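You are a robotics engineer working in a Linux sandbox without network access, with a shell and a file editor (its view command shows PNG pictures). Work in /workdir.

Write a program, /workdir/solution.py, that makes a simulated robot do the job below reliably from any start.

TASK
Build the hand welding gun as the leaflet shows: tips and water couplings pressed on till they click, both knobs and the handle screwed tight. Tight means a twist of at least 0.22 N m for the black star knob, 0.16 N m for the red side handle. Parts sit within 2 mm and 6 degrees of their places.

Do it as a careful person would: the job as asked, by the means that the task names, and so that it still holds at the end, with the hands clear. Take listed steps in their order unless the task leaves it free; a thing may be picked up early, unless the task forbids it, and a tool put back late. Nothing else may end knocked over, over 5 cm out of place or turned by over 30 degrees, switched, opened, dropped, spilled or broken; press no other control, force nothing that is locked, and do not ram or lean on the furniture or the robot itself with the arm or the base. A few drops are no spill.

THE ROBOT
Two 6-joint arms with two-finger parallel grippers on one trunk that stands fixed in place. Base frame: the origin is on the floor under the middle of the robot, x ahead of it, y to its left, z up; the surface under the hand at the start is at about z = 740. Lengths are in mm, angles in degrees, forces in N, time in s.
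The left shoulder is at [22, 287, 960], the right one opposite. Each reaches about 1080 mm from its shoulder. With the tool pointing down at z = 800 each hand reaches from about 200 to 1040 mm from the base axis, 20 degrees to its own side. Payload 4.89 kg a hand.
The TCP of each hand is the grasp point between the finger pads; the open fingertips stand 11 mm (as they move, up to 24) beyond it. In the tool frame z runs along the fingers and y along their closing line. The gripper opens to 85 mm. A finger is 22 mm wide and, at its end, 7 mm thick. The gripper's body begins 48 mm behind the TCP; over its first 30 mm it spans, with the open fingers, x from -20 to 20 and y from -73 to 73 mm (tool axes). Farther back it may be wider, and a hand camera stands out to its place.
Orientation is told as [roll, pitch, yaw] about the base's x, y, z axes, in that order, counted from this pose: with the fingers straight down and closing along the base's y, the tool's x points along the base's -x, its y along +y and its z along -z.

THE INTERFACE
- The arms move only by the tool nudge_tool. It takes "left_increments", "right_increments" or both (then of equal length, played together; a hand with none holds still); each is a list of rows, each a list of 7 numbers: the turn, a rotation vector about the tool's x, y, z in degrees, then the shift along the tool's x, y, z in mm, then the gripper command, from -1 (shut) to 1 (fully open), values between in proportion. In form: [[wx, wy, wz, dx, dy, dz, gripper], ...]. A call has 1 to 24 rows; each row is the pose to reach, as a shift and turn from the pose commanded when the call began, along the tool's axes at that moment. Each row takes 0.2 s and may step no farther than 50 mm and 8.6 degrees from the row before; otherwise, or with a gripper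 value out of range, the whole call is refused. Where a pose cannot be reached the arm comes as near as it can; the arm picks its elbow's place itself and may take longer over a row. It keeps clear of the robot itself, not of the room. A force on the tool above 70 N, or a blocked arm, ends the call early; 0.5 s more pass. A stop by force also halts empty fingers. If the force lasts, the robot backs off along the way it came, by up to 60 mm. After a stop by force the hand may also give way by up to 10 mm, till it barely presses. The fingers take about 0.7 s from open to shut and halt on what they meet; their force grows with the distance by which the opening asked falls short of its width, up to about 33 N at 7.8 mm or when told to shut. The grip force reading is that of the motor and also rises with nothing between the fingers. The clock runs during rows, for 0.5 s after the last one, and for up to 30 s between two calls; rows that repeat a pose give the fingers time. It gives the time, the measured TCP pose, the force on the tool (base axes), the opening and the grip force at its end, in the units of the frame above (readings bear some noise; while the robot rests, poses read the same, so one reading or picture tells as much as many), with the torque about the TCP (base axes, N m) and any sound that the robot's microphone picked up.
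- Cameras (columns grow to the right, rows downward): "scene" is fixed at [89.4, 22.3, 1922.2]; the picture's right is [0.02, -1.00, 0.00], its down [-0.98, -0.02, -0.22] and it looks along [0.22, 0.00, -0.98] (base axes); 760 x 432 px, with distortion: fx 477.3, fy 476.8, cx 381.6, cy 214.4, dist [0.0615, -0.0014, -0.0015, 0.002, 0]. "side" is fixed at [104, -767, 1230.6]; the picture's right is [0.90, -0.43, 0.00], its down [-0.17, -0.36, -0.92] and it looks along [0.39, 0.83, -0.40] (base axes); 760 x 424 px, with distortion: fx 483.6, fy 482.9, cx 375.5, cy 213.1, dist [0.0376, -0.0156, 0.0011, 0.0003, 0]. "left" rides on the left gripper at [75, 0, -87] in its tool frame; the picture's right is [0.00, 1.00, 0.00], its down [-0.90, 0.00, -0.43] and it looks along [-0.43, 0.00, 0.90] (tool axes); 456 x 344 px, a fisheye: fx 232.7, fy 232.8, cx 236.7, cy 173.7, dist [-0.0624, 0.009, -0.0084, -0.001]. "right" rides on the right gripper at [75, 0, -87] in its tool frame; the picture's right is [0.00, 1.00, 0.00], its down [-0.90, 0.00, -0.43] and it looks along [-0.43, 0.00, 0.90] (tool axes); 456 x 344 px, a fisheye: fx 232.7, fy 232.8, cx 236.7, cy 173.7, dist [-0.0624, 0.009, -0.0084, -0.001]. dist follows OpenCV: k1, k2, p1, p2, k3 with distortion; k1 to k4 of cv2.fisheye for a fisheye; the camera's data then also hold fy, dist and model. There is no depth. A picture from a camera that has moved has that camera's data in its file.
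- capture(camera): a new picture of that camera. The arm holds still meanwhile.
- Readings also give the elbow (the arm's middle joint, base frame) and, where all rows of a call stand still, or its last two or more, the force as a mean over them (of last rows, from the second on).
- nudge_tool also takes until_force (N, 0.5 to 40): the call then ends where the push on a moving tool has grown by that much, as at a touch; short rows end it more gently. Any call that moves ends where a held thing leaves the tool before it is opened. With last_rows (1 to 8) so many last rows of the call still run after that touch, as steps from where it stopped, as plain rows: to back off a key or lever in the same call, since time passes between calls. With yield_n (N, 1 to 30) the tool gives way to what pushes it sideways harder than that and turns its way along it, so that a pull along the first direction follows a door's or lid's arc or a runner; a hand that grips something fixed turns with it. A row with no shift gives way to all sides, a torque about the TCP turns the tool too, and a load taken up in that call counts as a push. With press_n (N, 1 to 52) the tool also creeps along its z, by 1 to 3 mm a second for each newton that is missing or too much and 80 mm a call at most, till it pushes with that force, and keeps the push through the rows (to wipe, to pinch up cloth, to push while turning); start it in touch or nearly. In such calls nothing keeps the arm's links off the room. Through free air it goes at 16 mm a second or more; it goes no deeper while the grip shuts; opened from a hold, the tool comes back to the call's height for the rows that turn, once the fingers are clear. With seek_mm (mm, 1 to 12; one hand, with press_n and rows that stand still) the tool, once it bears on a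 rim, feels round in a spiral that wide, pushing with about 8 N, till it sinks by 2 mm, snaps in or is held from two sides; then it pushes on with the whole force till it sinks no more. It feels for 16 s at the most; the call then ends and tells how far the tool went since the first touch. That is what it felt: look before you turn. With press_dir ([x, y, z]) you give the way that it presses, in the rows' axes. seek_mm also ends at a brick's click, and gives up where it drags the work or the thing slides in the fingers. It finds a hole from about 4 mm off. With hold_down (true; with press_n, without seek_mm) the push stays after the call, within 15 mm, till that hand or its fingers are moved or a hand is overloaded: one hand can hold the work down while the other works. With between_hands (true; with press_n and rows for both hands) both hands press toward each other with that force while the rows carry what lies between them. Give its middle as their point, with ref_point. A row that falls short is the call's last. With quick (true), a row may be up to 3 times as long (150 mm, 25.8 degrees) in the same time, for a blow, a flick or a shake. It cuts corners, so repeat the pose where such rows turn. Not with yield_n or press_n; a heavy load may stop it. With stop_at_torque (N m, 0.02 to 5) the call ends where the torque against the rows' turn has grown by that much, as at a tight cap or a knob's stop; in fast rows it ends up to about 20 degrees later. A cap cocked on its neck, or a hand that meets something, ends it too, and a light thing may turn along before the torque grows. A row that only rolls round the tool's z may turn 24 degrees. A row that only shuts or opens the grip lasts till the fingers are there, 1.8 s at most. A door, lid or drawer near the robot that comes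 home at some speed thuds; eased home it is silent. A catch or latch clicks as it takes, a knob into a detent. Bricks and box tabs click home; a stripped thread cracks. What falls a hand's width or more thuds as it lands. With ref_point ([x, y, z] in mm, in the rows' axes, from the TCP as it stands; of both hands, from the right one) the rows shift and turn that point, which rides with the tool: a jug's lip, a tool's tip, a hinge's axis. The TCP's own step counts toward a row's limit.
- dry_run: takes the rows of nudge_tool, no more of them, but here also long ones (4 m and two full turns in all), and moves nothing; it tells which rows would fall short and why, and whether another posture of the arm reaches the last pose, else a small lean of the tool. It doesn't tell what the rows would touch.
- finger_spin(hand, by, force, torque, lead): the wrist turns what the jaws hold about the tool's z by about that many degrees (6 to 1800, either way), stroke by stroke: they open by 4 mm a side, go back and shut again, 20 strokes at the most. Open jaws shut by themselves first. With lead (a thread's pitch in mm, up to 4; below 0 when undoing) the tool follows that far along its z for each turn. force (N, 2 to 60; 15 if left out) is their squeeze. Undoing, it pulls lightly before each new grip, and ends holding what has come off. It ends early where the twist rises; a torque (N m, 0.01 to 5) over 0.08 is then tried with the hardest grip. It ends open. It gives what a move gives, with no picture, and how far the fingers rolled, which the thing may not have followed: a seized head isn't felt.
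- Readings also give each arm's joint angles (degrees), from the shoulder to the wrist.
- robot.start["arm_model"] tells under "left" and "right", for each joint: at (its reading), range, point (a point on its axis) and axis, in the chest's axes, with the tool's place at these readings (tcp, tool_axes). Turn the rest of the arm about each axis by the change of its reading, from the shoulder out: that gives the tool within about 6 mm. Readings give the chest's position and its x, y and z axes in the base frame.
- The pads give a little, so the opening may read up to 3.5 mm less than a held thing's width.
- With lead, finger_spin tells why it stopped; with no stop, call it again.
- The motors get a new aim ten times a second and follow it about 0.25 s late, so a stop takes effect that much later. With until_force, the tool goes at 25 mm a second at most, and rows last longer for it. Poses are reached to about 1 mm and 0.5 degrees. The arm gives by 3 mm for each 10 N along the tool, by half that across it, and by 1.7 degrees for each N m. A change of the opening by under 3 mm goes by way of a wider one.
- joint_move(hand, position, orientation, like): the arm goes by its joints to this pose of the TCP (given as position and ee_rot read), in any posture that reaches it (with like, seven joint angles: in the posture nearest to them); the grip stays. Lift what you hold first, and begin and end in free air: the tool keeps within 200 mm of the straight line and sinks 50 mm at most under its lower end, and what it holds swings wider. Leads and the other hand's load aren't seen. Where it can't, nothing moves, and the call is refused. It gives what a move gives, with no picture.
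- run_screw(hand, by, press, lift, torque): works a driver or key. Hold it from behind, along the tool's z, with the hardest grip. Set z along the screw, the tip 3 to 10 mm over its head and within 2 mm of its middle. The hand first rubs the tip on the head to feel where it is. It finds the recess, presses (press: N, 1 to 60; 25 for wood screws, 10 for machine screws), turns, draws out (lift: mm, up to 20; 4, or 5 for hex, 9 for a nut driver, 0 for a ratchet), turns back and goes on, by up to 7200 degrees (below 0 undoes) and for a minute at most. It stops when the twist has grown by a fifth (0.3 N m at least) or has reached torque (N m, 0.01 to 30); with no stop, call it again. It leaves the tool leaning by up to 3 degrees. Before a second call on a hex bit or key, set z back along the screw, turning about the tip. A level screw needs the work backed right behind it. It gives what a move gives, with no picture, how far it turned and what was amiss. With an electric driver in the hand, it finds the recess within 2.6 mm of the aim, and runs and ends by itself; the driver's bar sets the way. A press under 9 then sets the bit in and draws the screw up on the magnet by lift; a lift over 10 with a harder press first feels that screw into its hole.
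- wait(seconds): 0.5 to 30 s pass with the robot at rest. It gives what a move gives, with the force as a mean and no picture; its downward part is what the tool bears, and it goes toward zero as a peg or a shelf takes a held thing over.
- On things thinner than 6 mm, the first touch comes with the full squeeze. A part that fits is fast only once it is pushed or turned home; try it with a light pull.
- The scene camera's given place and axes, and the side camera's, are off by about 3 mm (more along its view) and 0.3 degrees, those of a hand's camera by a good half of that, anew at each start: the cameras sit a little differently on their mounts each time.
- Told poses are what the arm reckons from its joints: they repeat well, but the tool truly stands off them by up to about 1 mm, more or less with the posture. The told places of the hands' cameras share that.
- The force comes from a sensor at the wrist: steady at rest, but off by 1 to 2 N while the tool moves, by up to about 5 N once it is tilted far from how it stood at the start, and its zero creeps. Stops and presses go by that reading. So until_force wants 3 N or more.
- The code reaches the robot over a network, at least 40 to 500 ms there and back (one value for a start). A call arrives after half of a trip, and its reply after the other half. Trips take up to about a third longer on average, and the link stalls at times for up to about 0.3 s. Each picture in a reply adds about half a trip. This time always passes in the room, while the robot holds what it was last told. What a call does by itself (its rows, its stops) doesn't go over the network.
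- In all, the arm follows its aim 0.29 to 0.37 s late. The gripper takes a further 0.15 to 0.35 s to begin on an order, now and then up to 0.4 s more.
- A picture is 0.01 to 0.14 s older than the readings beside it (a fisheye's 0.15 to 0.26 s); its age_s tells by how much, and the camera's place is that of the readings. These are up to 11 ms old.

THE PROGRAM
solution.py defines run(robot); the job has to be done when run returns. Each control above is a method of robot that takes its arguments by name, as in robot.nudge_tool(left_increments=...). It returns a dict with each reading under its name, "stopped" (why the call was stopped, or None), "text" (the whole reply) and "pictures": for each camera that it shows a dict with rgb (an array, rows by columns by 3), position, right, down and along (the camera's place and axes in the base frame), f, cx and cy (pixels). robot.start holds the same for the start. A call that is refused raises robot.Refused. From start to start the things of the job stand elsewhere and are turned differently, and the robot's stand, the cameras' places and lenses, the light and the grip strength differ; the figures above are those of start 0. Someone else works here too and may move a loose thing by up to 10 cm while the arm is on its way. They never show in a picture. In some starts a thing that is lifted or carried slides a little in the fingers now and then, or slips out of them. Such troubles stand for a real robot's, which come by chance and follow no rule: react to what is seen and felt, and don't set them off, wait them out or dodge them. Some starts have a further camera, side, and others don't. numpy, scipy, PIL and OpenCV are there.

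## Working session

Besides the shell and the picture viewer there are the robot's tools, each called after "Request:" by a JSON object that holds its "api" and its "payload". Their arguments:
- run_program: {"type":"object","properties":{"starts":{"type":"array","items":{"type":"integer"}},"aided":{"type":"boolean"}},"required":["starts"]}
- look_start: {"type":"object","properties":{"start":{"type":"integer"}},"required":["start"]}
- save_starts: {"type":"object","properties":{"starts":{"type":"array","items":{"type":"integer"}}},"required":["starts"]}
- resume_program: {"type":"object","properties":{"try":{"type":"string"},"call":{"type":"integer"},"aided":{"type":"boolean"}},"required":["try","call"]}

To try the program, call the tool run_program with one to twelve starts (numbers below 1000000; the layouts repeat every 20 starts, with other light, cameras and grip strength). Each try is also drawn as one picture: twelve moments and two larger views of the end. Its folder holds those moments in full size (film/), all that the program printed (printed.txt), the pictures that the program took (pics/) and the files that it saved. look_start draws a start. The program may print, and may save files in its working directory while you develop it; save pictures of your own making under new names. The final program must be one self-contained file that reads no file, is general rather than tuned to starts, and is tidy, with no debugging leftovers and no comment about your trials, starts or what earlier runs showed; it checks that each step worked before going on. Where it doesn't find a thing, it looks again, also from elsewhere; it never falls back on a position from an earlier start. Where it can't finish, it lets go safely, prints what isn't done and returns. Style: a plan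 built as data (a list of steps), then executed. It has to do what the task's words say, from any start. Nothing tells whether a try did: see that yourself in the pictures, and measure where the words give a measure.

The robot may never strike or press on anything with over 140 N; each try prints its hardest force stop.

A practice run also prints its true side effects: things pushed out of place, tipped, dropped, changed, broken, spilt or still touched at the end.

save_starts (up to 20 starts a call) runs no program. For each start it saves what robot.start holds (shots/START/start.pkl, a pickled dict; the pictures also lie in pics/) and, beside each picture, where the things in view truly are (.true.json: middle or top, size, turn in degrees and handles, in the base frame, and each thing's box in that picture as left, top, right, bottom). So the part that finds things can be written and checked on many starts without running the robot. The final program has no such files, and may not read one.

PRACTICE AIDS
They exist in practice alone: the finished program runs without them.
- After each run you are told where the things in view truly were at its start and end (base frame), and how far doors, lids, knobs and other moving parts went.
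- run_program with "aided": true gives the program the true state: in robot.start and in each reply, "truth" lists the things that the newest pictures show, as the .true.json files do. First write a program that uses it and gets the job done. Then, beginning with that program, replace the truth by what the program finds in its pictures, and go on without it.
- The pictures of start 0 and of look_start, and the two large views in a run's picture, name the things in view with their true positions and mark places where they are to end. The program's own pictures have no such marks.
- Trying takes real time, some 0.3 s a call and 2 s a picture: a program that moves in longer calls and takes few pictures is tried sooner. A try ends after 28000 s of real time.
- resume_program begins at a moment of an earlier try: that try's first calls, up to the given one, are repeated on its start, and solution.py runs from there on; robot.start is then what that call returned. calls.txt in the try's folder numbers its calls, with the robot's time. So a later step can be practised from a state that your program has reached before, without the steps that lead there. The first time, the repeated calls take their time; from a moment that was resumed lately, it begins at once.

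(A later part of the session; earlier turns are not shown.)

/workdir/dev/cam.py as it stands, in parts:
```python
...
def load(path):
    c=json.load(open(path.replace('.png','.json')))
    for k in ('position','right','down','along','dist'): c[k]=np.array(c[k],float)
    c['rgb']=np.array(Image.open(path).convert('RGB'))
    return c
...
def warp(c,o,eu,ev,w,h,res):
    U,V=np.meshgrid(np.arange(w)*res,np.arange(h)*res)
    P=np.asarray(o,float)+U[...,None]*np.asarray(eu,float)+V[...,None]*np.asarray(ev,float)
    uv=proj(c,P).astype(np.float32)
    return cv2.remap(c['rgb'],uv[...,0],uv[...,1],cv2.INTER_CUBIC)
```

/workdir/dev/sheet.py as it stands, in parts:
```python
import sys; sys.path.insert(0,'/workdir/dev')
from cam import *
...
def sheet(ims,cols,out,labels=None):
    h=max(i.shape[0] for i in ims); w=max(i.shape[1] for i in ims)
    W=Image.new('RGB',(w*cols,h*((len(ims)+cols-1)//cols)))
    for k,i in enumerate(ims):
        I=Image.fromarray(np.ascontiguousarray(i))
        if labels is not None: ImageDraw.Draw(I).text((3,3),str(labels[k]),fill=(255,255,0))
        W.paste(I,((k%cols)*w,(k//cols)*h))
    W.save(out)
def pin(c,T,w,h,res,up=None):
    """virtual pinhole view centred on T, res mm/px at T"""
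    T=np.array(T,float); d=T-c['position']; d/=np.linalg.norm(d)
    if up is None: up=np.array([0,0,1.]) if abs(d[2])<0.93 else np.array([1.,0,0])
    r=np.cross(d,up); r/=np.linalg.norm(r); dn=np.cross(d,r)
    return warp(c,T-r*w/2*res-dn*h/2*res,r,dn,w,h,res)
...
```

View /workdir/t.png

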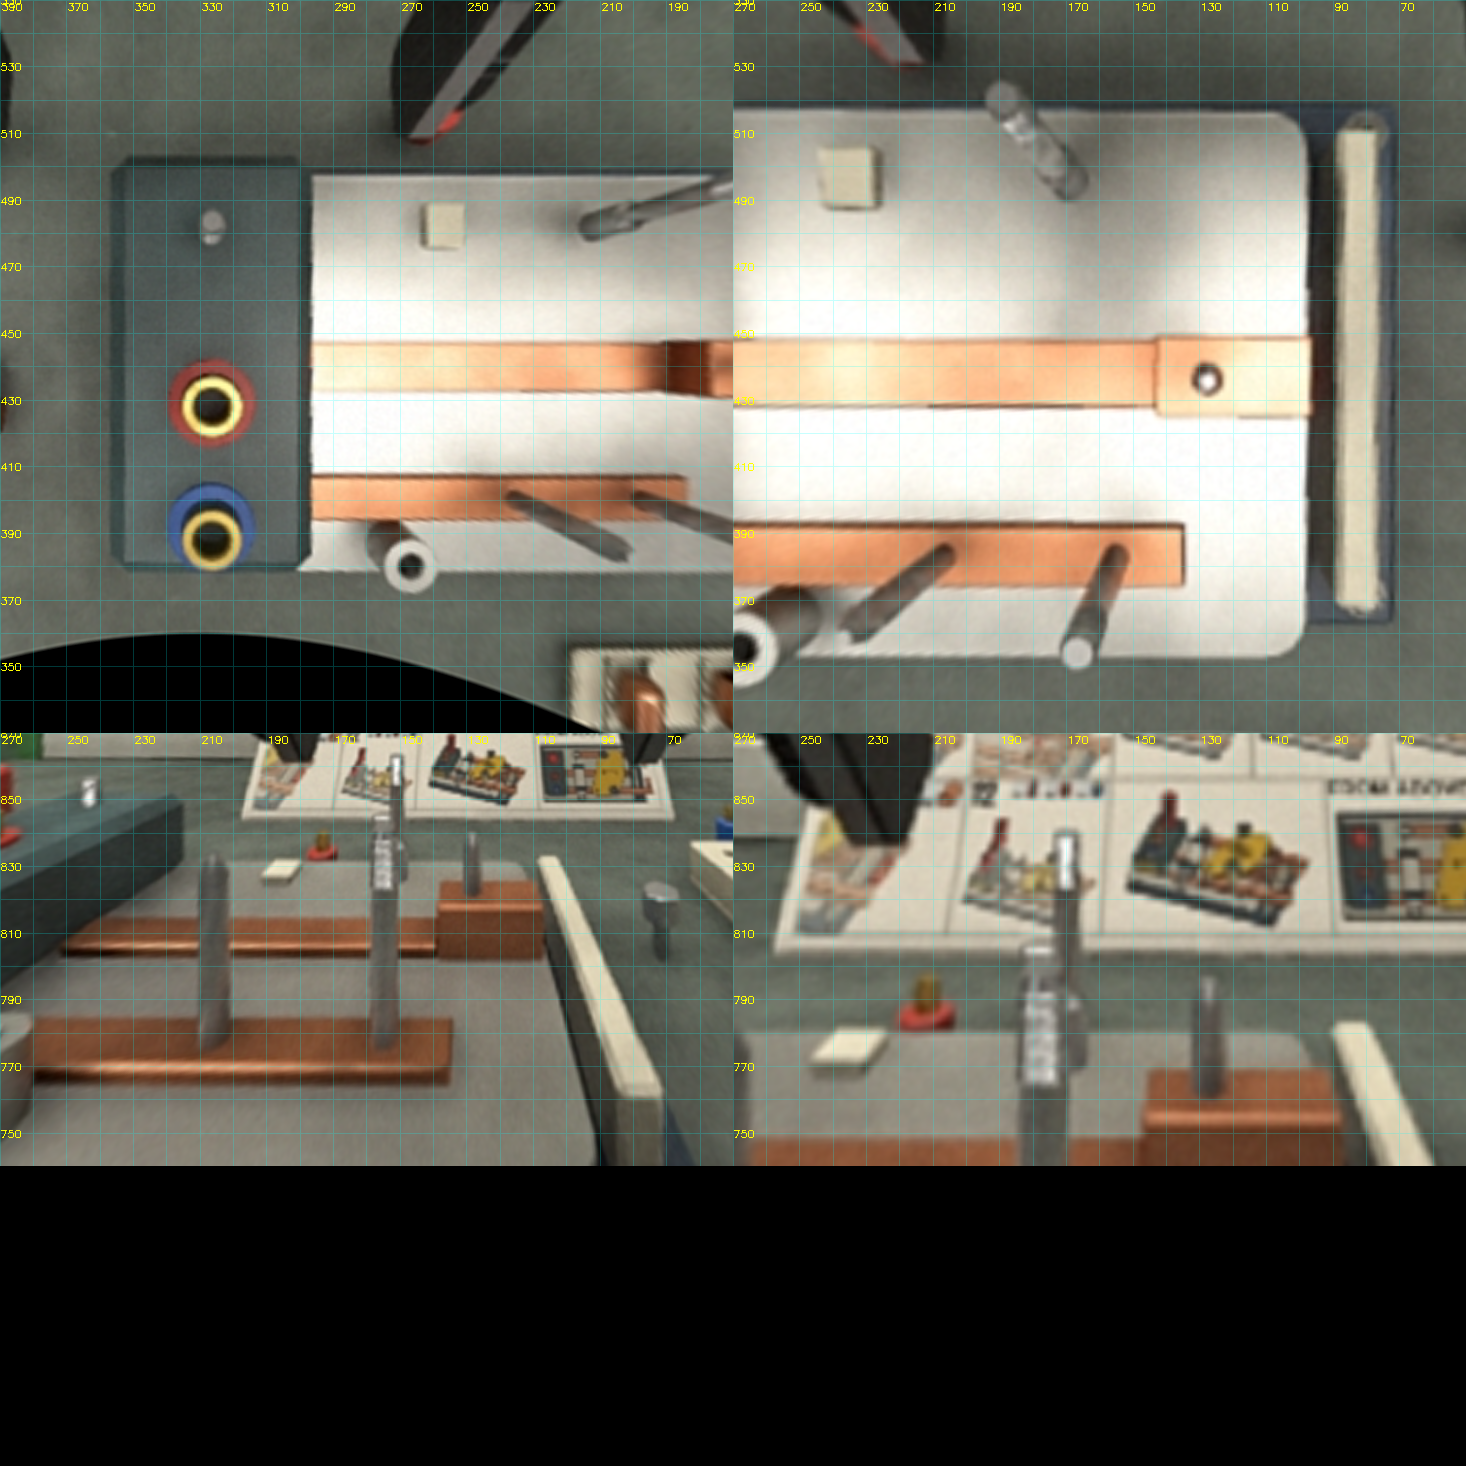

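```bash
mkdir -p /workdir/src && cd /workdir && cat > src/a_head.py <<'EOF'
import itertools

import cv2
import numpy as np
from scipy import ndimage
from scipy.spatial.transform import Rotation

TABLE = 740.0                       # height of the bench top
UP = np.array([0.0, 0.0, 1.0])


# ------------------------------------------------------------------ poses

def turn(vector):
    """Rotation matrix of a rotation vector in degrees."""
    return Rotation.from_rotvec(np.asarray(vector, float), degrees=True).as_matrix()


def turn_of(matrix):
    return Rotation.from_matrix(matrix[:3, :3]).as_rotvec(degrees=True)


def pose(position=(0, 0, 0), rotation=None):
    out = np.eye(4)
    out[:3, 3] = position
    if rotation is not None:
        out[:3, :3] = rotation
    return out


def flat(x, y, z, yaw=0.0):
    return pose((x, y, z), turn((0, 0, yaw)))


def step(six):
    """Pose of a shift (mm) and a rotation vector (degrees)."""
    return pose(six[:3], turn(six[3:]))


def inverse(frame):
    return pose(-frame[:3, :3].T @ frame[:3, 3], frame[:3, :3].T)


def apply(frame, points):
    return np.asarray(points, float) @ frame[:3, :3].T + frame[:3, 3]


def shifted(frame, by):
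    return pose(frame[:3, 3] + by, frame[:3, :3])


def yaw_of(frame):
    return float(np.degrees(np.arctan2(frame[1, 0], frame[0, 0])))


def unit(vector):
    return vector / np.maximum(np.linalg.norm(vector, axis=-1, keepdims=True), 1e-9)


def wrap(angle):
    return (angle + 180.0) % 360.0 - 180.0
EOF
cat > dev/fw.py <<'EOF'
exec(open('/workdir/src/a_head.py').read())
import pickle, sys
sys.path.insert(0,'/workdir/dev')
from sheet import sheet
def circle(x,y,r,n=None):
    n=n or max(12,int(r*3)); a=np.arange(n)*2*np.pi/n
    return np.stack([x+r*np.cos(a),y+r*np.sin(a)],1)
def rect(x0,x1,y0,y1): return np.array([[x0,y0],[x1,y0],[x1,y1],[x0,y1]],float)
class Shape:
    def __init__(s): s.P=[];s.T=[];s.posts=[];s.solids=[];s.tag=[]
    def line(s,a,b,z,n=None,tag=''):
        a=np.array([*a,z],float);b=np.array([*b,z],float)
        n=n or max(2,int(np.linalg.norm(b-a)/4+0.3137)); t=(np.arange(n)+.5)/n
        s.P.append(a+t[:,None]*(b-a)); s.T.append(np.tile(unit(b-a),(n,1))); s.tag+=[tag]*n
    def ring(s,x,y,r,z,n=20,a0=0,a1=360,tag=''):
        a=np.radians(a0+(np.arange(n)+.5)/n*(a1-a0)); c,si=np.cos(a),np.sin(a)
        s.P.append(np.stack([x+r*c,y+r*si,z+0*a],1)); s.T.append(np.stack([-si,c,0*a],1)); s.tag+=[tag]*n
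    def solid(s,poly,z0,z1):
        e=np.roll(poly,-1,0)-poly; n=unit(np.stack([e[:,1],-e[:,0]],1)); d=(n*poly).sum(1)-0.7
        s.solids.append((np.vstack([np.c_[n,0*d],[0,0,1],[0,0,-1]]),np.r_[d,z1-0.7,-z0-0.3]))
    def box(s,x0,x1,y0,y1,z0,z1,cut=1,sides='0123',tag=''):
        p=rect(x0,x1,y0,y1); s.solid(p,z0,z1)
        for k in sides:
            a,b=p[int(k)],p[(int(k)+1)%4]; u=unit(b-a)*cut; s.line(a+u,b-u,z1,tag=tag)
    def post(s,x,y,r,z0,z1,top=True,bore=0,n=6,tag=''):
        s.solid(circle(x,y,r,12),z0,z1)
        if n: s.posts.append((x,y,r,z0+1.5,z1-1.5,n,tag))
        if top: s.ring(x,y,r,z1,tag=tag)
        if bore: s.ring(x,y,bore,z1,16,tag=tag)
    def edges(s,eye):
        P=list(s.P);T=list(s.T); tags=list(s.tag)
        for x,y,r,z0,z1,n,tag in s.posts:
            d=eye[:2]-[x,y]; L=np.linalg.norm(d); a=np.arctan2(d[1],d[0]); b=np.arccos(min(1,r/L))
            for sg in (1,-1):
                P.append(np.stack([np.full(n,x+r*np.cos(a+sg*b)),np.full(n,y+r*np.sin(a+sg*b)),np.linspace(z0,z1,n)],1)); T.append(np.tile(UP,(n,1))); tags+=[tag]*n
        s.tags=np.array(tags)
        return np.vstack(P),np.vstack(T)
    def hidden(s,P,eye):
        out=np.zeros(len(P),bool); D=eye-P
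        for N,d in s.solids:
            a=d-P@N.T; b=D@N.T; b=np.where(np.abs(b)<1e-9,1e-9,b); t=a/b
            out|=np.maximum(np.where(b<0,t,0).max(1),0)<np.minimum(np.where(b>0,t,1).min(1),1)
        return out
def cproj(c,q):
    x,y,z=q[...,0],q[...,1],q[...,2]; d=c['dist']
    r=np.hypot(x,y)+1e-12; t=np.arctan2(r,z); t2=t*t
    td=t*(1+t2*(d[0]+t2*(d[1]+t2*(d[2]+t2*d[3]))))
    return np.stack([x/r*td*c['f']+c['cx'],y/r*td*c['fy']+c['cy']],-1)
def campose(c):
    R=np.array([c['right'],c['down'],c['along']],float).T
    return pose(c['position'],Rotation.from_matrix(R).as_matrix())
def measure(c,uv,nrm,reach):
    img=c.setdefault('f32',c['rgb'].astype(np.float32))
    s=np.arange(-reach-1.5,reach+1.51,0.5); tg=np.stack([-nrm[:,1],nrm[:,0]],1); prof=0
    for k in (-1,0,1):
        q=(uv[:,None]+k*tg[:,None]+s[None,:,None]*nrm[:,None]).astype(np.float32)
        prof=prof+cv2.remap(img,q[...,0],q[...,1],cv2.INTER_CUBIC)/3
    g=np.linalg.norm(prof[:,3:]-prof[:,:-3],axis=2)/1.5; s=(s[3:]+s[:-3])/2
    pk=(g[:,1:-1]>=g[:,2:])&(g[:,1:-1]>g[:,:-2])
    sc=np.where(pk,g[:,1:-1]**.7*np.exp(-0.5*(s[1:-1]/(0.7*reach))**2),0); k=sc.argmax(1)+1; i=np.arange(len(uv))
    a,b,cc=g[i,k-1],g[i,k],g[i,k+1]; off=s[k]+0.25*(a-cc)/np.minimum(a-2*b+cc,-1e-6)
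    w=np.where(sc.max(1)>0,b**2/(b**2+15**2),0)
    return np.where(w>0,off,0),w
def usable(c,uv):
    u,v=uv[:,0],uv[:,1]
    ok=(u>6)&(u<449)&(v>5)&(np.hypot(u-c['cx'],v-c['cy'])<222)
    return ok&((v<198)|((np.abs(u-c['cx'])<62)&(v<285)))
def genfit(build,par,free,views,frames,sched=(8,6,4,3,2,2,1.5),prior=None,skip=(),verbose=True):
    """build(par)->Shape; frames(par,i)-> (camera pose, object pose) of view i"""
    par=dict(par); p0=dict(par)
    for reach in sched:
        sh=build(par); obs=[]
        for i,c in enumerate(views):
            C,O=frames(par,i); M=inverse(C)@O; eye=inverse(M)[:3,3]
            P,T=sh.edges(eye); uv=cproj(c,apply(M,P)); t=cproj(c,apply(M,P+T*.1))-uv
            ok=usable(c,uv)&~sh.hidden(P,eye)&(np.abs((unit(eye-P)*T).sum(1))<0.95)&~np.isin(sh.tags,skip)
            t=unit(t); n=np.stack([t[:,1],-t[:,0]],1)
            if ok.sum()==0: obs.append(None); continue
            off,w=measure(c,uv[ok],n[ok],reach)
            obs.append((ok,uv[ok]+off[:,None]*n[ok],n[ok],w,uv[ok],sh.tags[ok]))
        def res(par):
            sh=build(par); out=[]
            for i,c in enumerate(views):
                if obs[i] is None: continue
                C,O=frames(par,i); M=inverse(C)@O; P,T=sh.edges(inverse(M)[:3,3]); ok,q,n=obs[i][:3]
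                out.append(((cproj(c,apply(M,P[ok]))-q)*n).sum(1))
            return np.concatenate(out)
        w0=np.concatenate([o[3] for o in obs if o is not None]); r=res(par); J=[]
        for k in free:
            q=dict(par); q[k]+=1e-4; J.append((res(q)-r)*1e4)
        J=np.array(J).T; d=np.zeros(len(free)); lam=np.array([(0.3/(prior or {}).get(k,10))**2 for k in free]); cur=np.array([par[k]-p0[k] for k in free])
        for it in range(6):
            e=r+J@d; w=w0/(1+(e/(0.25*reach))**2)
            H=J.T@(J*w[:,None])+np.diag(lam); d=-np.linalg.solve(H,J.T@(w*r)+lam*cur)
        for k,x in zip(free,d): par[k]+=x
    e=r+J@d
    if verbose:
        tags=np.concatenate([o[5] for o in obs if o is not None])
        print('rms',np.sqrt((w*e*e).sum()/w.sum()).round(3),{str(t):(int((tags==t).sum()),round(float(np.median(np.abs(e[tags==t]))),2)) for t in np.unique(tags)})
    return par,obs
def overlay(c,o,sc=3,box=None):
    im=cv2.resize(c['rgb'],None,fx=sc,fy=sc,interpolation=cv2.INTER_CUBIC)
    if o is not None:
        for p in o[4]: cv2.circle(im,tuple(np.round((p+.5)*sc*8-4).astype(int)),9,(0,255,0),-1,cv2.LINE_AA,3)
        if box is None:
            lo=np.maximum(o[4].min(0)-10,0);hi=o[4].max(0)+10; box=[int(x*sc) for x in (lo[0],lo[1],hi[0],hi[1])]
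    return im[box[1]:box[3],box[0]:box[2]] if box else im
EOF
cat > dev/fitjig.py <<'EOF'
from fw import *
V=pickle.load(open('/workdir/dev/views0.pkl','rb'))[:21]
par=dict(px0=353,px1=517,py0=102,py1=362,pz=768, bx0=362,bx1=519,by0=76,bz=750,
 rx0=372,rx1=506,ry0=81,ry1=93,rz=776, nx=384,nw=9,ny0=138,nz=774, mx=438,mw=10,mz=772, kx=437,kw=11,ky0=101,ky1=145,kz=790,
 padx=497,pady=236,padw=8,padz=772, sy=330,sry=330,sbx=388,srx=428,sz=830,sr=9,sb=5.2,fr=13,fz=819,
 hx=483,hy=330,hz=830,hr=3.2, ox=363,oy=255,oz=802,orr=9,ob=4.5, vx=496,vy=172,vz=842,vr=4,vr2=5.5,vz2=788,
 ax=385,ay=206,az=830,ar=4, cx=385,cy=156,cz=842,cr=4, dx=436,dy=131,dz=815,dr=4,
 tx0=369,tx1=515,ty0=295,ty1=365,tz=817,
 m0=0,m1=0,m2=0,m3=0,m4=0,m5=0)
def build(p):
    p=type('o',(),p); s=Shape()
    s.box(p.px0,p.px1,p.py0,p.py1,p.pz-6,p.pz,14,tag='plate')
    s.box(p.bx0,p.bx1,p.by0,370,740,p.bz,3,'0',tag='base')
    s.box(p.rx0,p.rx1,p.ry0,p.ry1,750,p.rz,3,tag='rail')
    s.box(p.nx-p.nw,p.nx+p.nw,p.ny0,295,p.pz,p.nz,2,'013',tag='near')
    s.box(p.mx-p.mw,p.mx+p.mw,p.ky1,295,p.pz,p.mz,2,'13',tag='mid')
    s.box(p.kx-p.kw,p.kx+p.kw,p.ky0,p.ky1,p.pz,p.kz,2,tag='block')
    s.box(p.padx-p.padw,p.padx+p.padw,p.pady-p.padw,p.pady+p.padw,p.pz,p.padz,2,tag='pad')
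    s.solid(rect(p.tx0,p.tx1,p.ty0,p.ty1),p.pz,p.tz)
    for x,y in ((p.sbx,p.sy),(p.srx,p.sry)):
        s.post(x,y,p.sr,p.fz,p.sz,bore=p.sb,n=0,tag='sock'); s.ring(x,y,p.fr,p.fz,24,tag='flange')
    s.post(p.hx,p.hy,p.hr,p.tz,p.hz,n=4,tag='hstud')
    s.post(p.ox,p.oy,p.orr,p.pz+3,p.oz,bore=p.ob,tag='post')
    s.post(p.vx,p.vy,p.vr,p.vz2+4,p.vz,n=10,tag='pivot'); s.post(p.vx,p.vy,p.vr2,p.pz,p.vz2,False,n=4,tag='pivot2')
    s.post(p.ax,p.ay,p.ar,p.nz,p.az-6,False,n=10,tag='a')
    s.post(p.cx,p.cy,p.cr,p.nz,p.cz,n=10,tag='c')
    s.post(p.dx,p.dy,p.dr,p.kz,p.dz-6,False,n=5,tag='d')
    return s
for i in range(21):
    for k in range(6): par[f'v{i}_{k}']=0
CP=[campose(c) for c in V]
def frames(p,i): return CP[i]@step(np.array([p[f'm{k}']+p[f'v{i}_{k}'] for k in range(6)])),np.eye(4)
if __name__=='__main__':
    fixed=('bx0','bx1','tx0','tx1','ty0','ty1','tz','az','dz','vz2')
    free=[k for k in par if k not in fixed and '_' not in k]
    prior={f'm{k}':2 if k<3 else .2 for k in range(6)}
    par,obs=genfit(build,par,free,V,frames,(8,8,6,6,4,4,3,3,2,2,1.5),prior)
    print({k:round(float(v),2) for k,v in par.items() if '_' not in k})
    pickle.dump(par,open('/workdir/dev/jigpar.pkl','wb'))
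    sheet([overlay(V[i],obs[i],2.2) for i in (2,9,17,20)],2,'/workdir/t.png')
EOF
cd dev && time python3 fitjig.py
```

```text
Traceback (most recent call last):
  File "/workdir/dev/fitjig.py", line 37, in <module>
    par,obs=genfit(build,par,free,V,frames,(8,8,6,6,4,4,3,3,2,2,1.5),prior)
            ~~~~~~^^^^^^^^^^^^^^^^^^^^^^^^^^^^^^^^^^^^^^^^^^^^^^^^^^^^^^^^^
  File "/workdir/dev/fw.py", line 90, in genfit
    q=dict(par); q[k]+=1e-4; J.append((res(q)-r)*1e4)
                                       ~~~^^^
  File "/workdir/dev/fw.py", line 86, in res
    out.append(((cproj(c,apply(M,P[ok]))-q)*n).sum(1))
                                 ~^^^^
IndexError: boolean index did not match indexed array along axis 0; size of axis is 800 but size of corresponding boolean axis is 802

real	0m11.533s
user	0m11.861s
sys	0m0.313s
```

View /workdir/t.png

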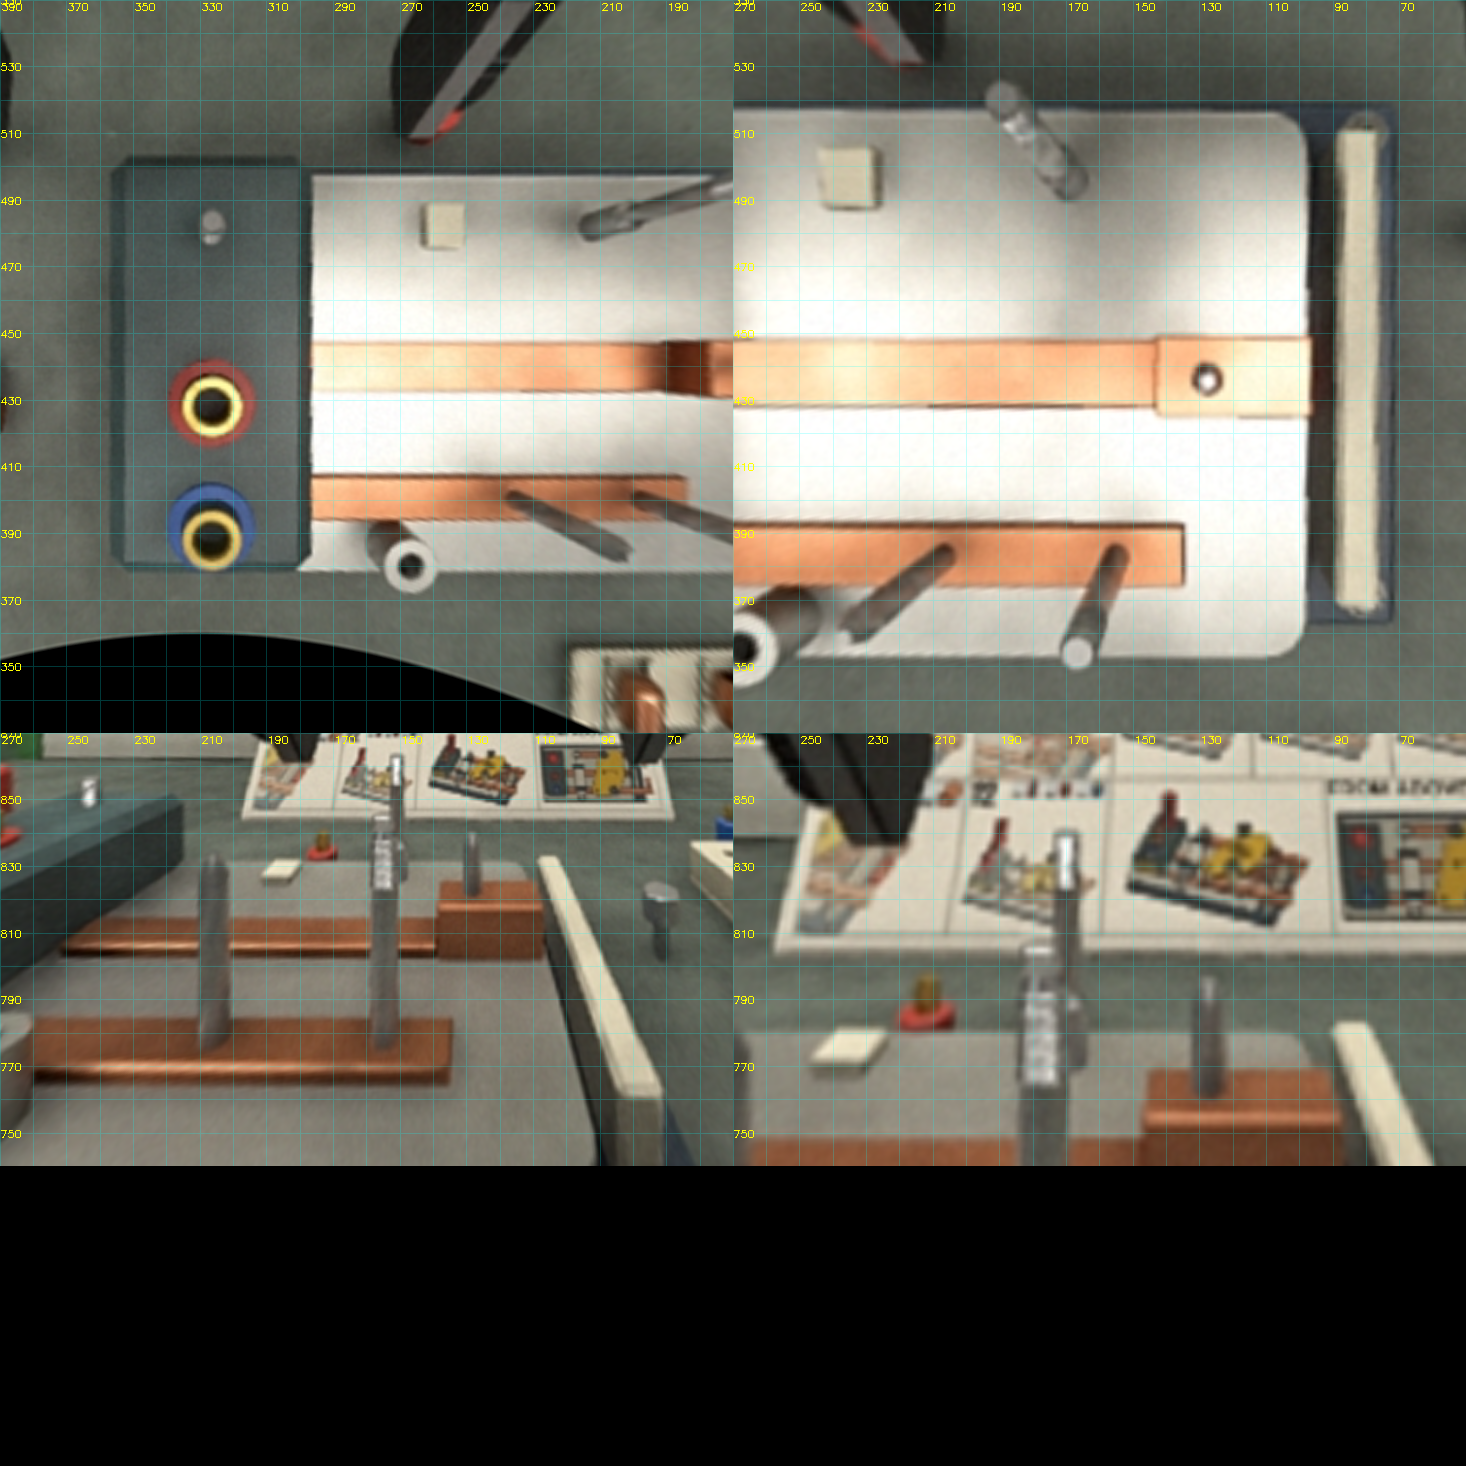

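```bash
cd /workdir/dev && python3 - <<'EOF'
s=open('fw.py').read()
s=s.replace("            q=dict(par); q[k]+=1e-4; J.append((res(q)-r)*1e4)\n","""            q=dict(par); q[k]+=1e-4
            try: J.append((res(q)-r)*1e4)
            except IndexError: q[k]-=2e-4; J.append((r-res(q))*1e4)
""")
open('fw.py','w').write(s)
EOF
time python3 fitjig.py
```

```text
rms 0.294 {'a': (350, 0.18), 'base': (7, 0.19), 'block': (423, 0.26), 'c': (624, 0.45), 'd': (132, 0.19), 'flange': (681, 0.26), 'hstud': (398, 0.47), 'mid': (1354, 0.21), 'near': (1374, 0.22), 'pad': (249, 0.37), 'pivot': (646, 0.4), 'pivot2': (128, 0.23), 'plate': (2011, 0.18), 'post': (821, 0.51), 'rail': (1003, 0.23), 'sock': (1099, 0.47)}
{'px0': 354.04, 'px1': 516.89, 'py0': 99.27, 'py1': 362.06, 'pz': 775.66, 'bx0': 362.0, 'bx1': 519.0, 'by0': 80.45, 'bz': 752.6, 'rx0': 370.97, 'rx1': 510.84, 'ry0': 79.11, 'ry1': 91.35, 'rz': 779.96, 'nx': 385.79, 'nw': 9.79, 'ny0': 134.65, 'nz': 779.59, 'mx': 438.79, 'mw': 10.16, 'mz': 780.95, 'kx': 438.75, 'kw': 11.1, 'ky0': 101.45, 'ky1': 143.35, 'kz': 796.98, 'padx': 495.77, 'pady': 233.06, 'padw': 8.18, 'padz': 781.21, 'sy': 327.01, 'sry': 327.09, 'sbx': 388.79, 'srx': 428.53, 'sz': 832.15, 'sr': 5.2, 'sb': 5.2, 'fr': 9.59, 'fz': 823.46, 'hx': 483.35, 'hy': 327.74, 'hz': 831.14, 'hr': 1.74, 'ox': 363.71, 'oy': 255.28, 'oz': 797.81, 'orr': 6.89, 'ob': 6.99, 'vx': 495.8, 'vy': 170.12, 'vz': 842.42, 'vr': 3.82, 'vr2': 5.8, 'vz2': 788.0, 'ax': 385.86, 'ay': 205.14, 'az': 830.0, 'ar': 3.84, 'cx': 386.07, 'cy': 155.54, 'cz': 844.09, 'cr': 3.42, 'dx': 438.82, 'dy': 129.08, 'dz': 815.0, 'dr': 3.84, 'tx0': 369.0, 'tx1': 515.0, 'ty0': 295.0, 'ty1': 365.0, 'tz': 817.0, 'm0': 0.03, 'm1': 1.63, 'm2': -1.67, 'm3': 0.18, 'm4': 0.28, 'm5': -0.05}
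real	0m16.882s
user	0m17.854s
sys	0m0.228s
```

```bash
cd /workdir/dev && cat > fitjig2.py <<'EOF'
from fitjig import *
par=pickle.load(open('jigpar.pkl','rb'))
par.update(sr=9,sb=5.2,fr=13.5,fz=821,sz=832,hr=3.5,orr=9.5,ob=4.6,oz=802,ox=364,oy=255,cr=3.8)
fixed=('bx0','bx1','tx0','tx1','ty0','ty1','tz','az','dz','vz2')
free=[k for k in par if k not in fixed and '_' not in k]
prior={f'm{k}':2 if k<3 else .2 for k in range(6)}
par,obs=genfit(build,par,free,V,frames,(3,3,2.5,2,2,1.5,1.5),prior)
print({k:round(float(v),2) for k,v in par.items() if '_' not in k})
for i in range(21):
    for k in range(6): prior[f'v{i}_{k}']=0.05 if k<3 else 0.012
free=[k for k in par if k not in fixed]
par,obs=genfit(build,par,free,V,frames,(2,1.5),prior)
print({k:round(float(v),2) for k,v in par.items() if '_' not in k})
print(np.array([[par[f'v{i}_{k}'] for k in range(6)] for i in range(21)]).std(0))
pickle.dump(par,open('/workdir/dev/jigpar2.pkl','wb'))
sheet([overlay(V[i],obs[i],2.2) for i in (2,9,17,20)],2,'/workdir/t.png')
EOF
time python3 fitjig2.py
```

```text
rms 0.287 {'a': (350, 0.17), 'base': (7, 0.21), 'block': (423, 0.25), 'c': (624, 0.43), 'd': (132, 0.2), 'flange': (662, 0.26), 'hstud': (399, 0.52), 'mid': (1355, 0.21), 'near': (1354, 0.22), 'pad': (249, 0.37), 'pivot': (646, 0.4), 'pivot2': (128, 0.22), 'plate': (1985, 0.18), 'post': (832, 0.59), 'rail': (1003, 0.22), 'sock': (1102, 0.36)}
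{'px0': 354.01, 'px1': 516.91, 'py0': 99.24, 'py1': 362.07, 'pz': 775.68, 'bx0': 362.0, 'bx1': 519.0, 'by0': 80.43, 'bz': 752.57, 'rx0': 370.93, 'rx1': 510.85, 'ry0': 79.09, 'ry1': 91.34, 'rz': 779.99, 'nx': 385.76, 'nw': 9.8, 'ny0': 134.6, 'nz': 779.56, 'mx': 438.79, 'mw': 10.16, 'mz': 780.96, 'kx': 438.74, 'kw': 11.11, 'ky0': 101.42, 'ky1': 143.35, 'kz': 797.0, 'padx': 495.8, 'pady': 233.03, 'padw': 8.19, 'padz': 781.25, 'sy': 327.06, 'sry': 327.11, 'sbx': 388.7, 'srx': 428.68, 'sz': 832.59, 'sr': 8.79, 'sb': 5.4, 'fr': 13.84, 'fz': 822.74, 'hx': 483.56, 'hy': 327.0, 'hz': 832.96, 'hr': 3.62, 'ox': 364.19, 'oy': 254.39, 'oz': 801.91, 'orr': 9.08, 'ob': 5.07, 'vx': 495.81, 'vy': 170.1, 'vz': 842.47, 'vr': 3.83, 'vr2': 5.8, 'vz2': 788.0, 'ax': 385.84, 'ay': 205.15, 'az': 830.0, 'ar': 3.85, 'cx': 386.04, 'cy': 155.56, 'cz': 844.04, 'cr': 3.45, 'dx': 438.81, 'dy': 129.07, 'dz': 815.0, 'dr': 3.84, 'tx0': 369.0, 'tx1': 515.0, 'ty0': 295.0, 'ty1': 365.0, 'tz': 817.0, 'm0': 0.02, 'm1': 1.59, 'm2': -1.75, 'm3': 0.17, 'm4': 0.28, 'm5': -0.05}
rms 0.268 {'a': (350, 0.17), 'base': (6, 0.12), 'block': (423, 0.22), 'c': (624, 0.48), 'd': (132, 0.16), 'flange': (662, 0.24), 'hstud': (398, 0.53), 'mid': (1355, 0.21), 'near': (1356, 0.19), 'pad': (249, 0.35), 'pivot': (647, 0.38), 'pivot2': (128, 0.2), 'plate': (1988, 0.14), 'post': (832, 0.56), 'rail': (1003, 0.19), 'sock': (1100, 0.32)}
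{'px0': 354.04, 'px1': 516.87, 'py0': 99.25, 'py1': 362.17, 'pz': 775.7, 'bx0': 362.0, 'bx1': 519.0, 'by0': 80.55, 'bz': 752.29, 'rx0': 370.93, 'rx1': 510.68, 'ry0': 79.1, 'ry1': 91.37, 'rz': 779.99, 'nx': 385.78, 'nw': 9.77, 'ny0': 134.54, 'nz': 779.58, 'mx': 438.78, 'mw': 10.16, 'mz': 780.96, 'kx': 438.71, 'kw': 11.1, 'ky0': 101.38, 'ky1': 143.37, 'kz': 796.98, 'padx': 495.74, 'pady': 233.12, 'padw': 8.19, 'padz': 781.25, 'sy': 327.05, 'sry': 327.08, 'sbx': 388.73, 'srx': 428.71, 'sz': 832.6, 'sr': 8.79, 'sb': 5.41, 'fr': 13.84, 'fz': 822.71, 'hx': 483.54, 'hy': 327.03, 'hz': 832.99, 'hr': 3.57, 'ox': 364.23, 'oy': 254.5, 'oz': 801.82, 'orr': 9.19, 'ob': 4.99, 'vx': 495.78, 'vy': 170.17, 'vz': 842.43, 'vr': 3.83, 'vr2': 5.79, 'vz2': 788.0, 'ax': 385.83, 'ay': 205.13, 'az': 830.0, 'ar': 3.85, 'cx': 386.1, 'cy': 155.46, 'cz': 844.1, 'cr': 3.42, 'dx': 438.73, 'dy': 129.21, 'dz': 815.0, 'dr': 3.83, 'tx0': 369.0, 'tx1': 515.0, 'ty0': 295.0, 'ty1': 365.0, 'tz': 817.0, 'm0': 0.11, 'm1': 1.63, 'm2': -1.67, 'm3': 0.18, 'm4': 0.26, 'm5': -0.06}
[0.07305715 0.0361217  0.05711163 0.00946262 0.01683203 0.01067878]
real	0m17.797s
user	0m18.856s
sys	0m0.249s
```

View /workdir/t.png

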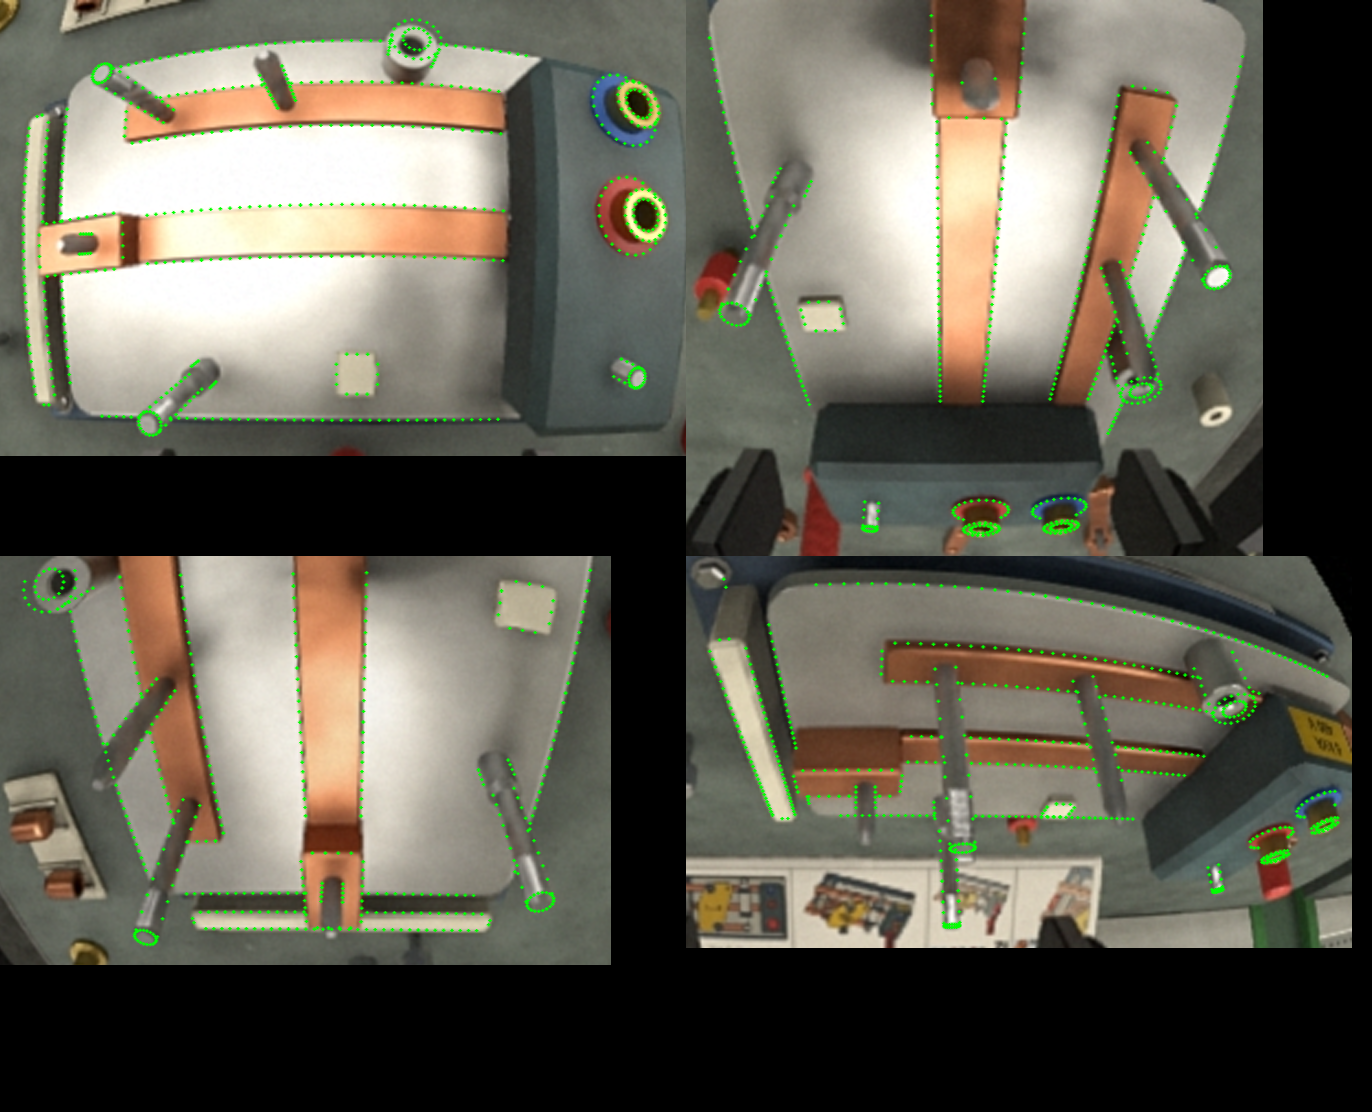

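```bash
cd /workdir/dev && cat > fitjig3.py <<'EOF'
from fitjig import *
par=pickle.load(open('jigpar2.pkl','rb'))
par.update(orr=9.5,ob=4.6,oz=798,ox=365,oy=255.1)
par,obs=genfit(build,par,['orr','ob','oz','ox','oy'],V,frames,(3,2.5,2,2,1.5,1.5))
print({k:round(float(par[k]),2) for k in ['orr','ob','oz','ox','oy']})
EOF
python3 fitjig3.py | tail -1
cat > fitparts.py <<'EOF'
from fw import *
from cam import *
from sheet import grid
V=pickle.load(open('/workdir/dev/views0.pkl','rb'))
jp=pickle.load(open('jigpar2.pkl','rb')); ML=step(np.array([jp[f'm{k}'] for k in range(6)]))
def fix(c):
    if c['h']!='left': return c
    C=campose(c)@ML; c=dict(c); c['position']=C[:3,3]; c['right'],c['down'],c['along']=C[:3,:3].T; return c
V=[fix(c) for c in V]
def G(i,x,y,z,yaw,w,h,res=0.2):
    u=turn([0,0,yaw])[:,0]; v=-turn([0,0,yaw])[:,1]
    im=warp(V[i],np.array([x,y,z])-u*w/2-v*h/2,u,v,int(w/res),int(h/res),res); I=im.copy()
    for k in range(-int(w/2)//10*10,int(w/2)+1,10):
        X=int((k+w/2)/res); cv2.line(I,(X,0),(X,9999),(0,255,255))
    for k in range(-int(h/2)//10*10,int(h/2)+1,10):
        Y=int((-k+h/2)/res); cv2.line(I,(0,Y),(9999,Y),(0,255,255))
    I=cv2.addWeighted(I,.25,im,.75,0)
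    for k in range(-int(w/2)//10*10,int(w/2)+1,10): cv2.putText(I,str(k),(int((k+w/2)/res),10),0,.33,(255,255,0))
    for k in range(-int(h/2)//10*10,int(h/2)+1,10): cv2.putText(I,str(k),(0,int((-k+h/2)/res)),0,.33,(255,255,0))
    return I
if __name__=='__main__':
    a=G(21,288,561,756,-75,240,60); b=G(24,435,513,756,-99,240,50)
    c=np.hstack([G(30,461,681,761,11,170,110),np.zeros((550,350,3),np.uint8)])
    d=np.hstack([G(55,451,-250,745,17,130,160,.2),G(32,621,543,754,-136,110,160)])
    Image.fromarray(np.vstack([a,b,c[140:410],d])).save('/workdir/t.png')
EOF
python3 fitparts.py
```

```text
{'orr': 9.73, 'ob': 4.58, 'oz': 797.87, 'ox': 365.87, 'oy': 253.1}
```

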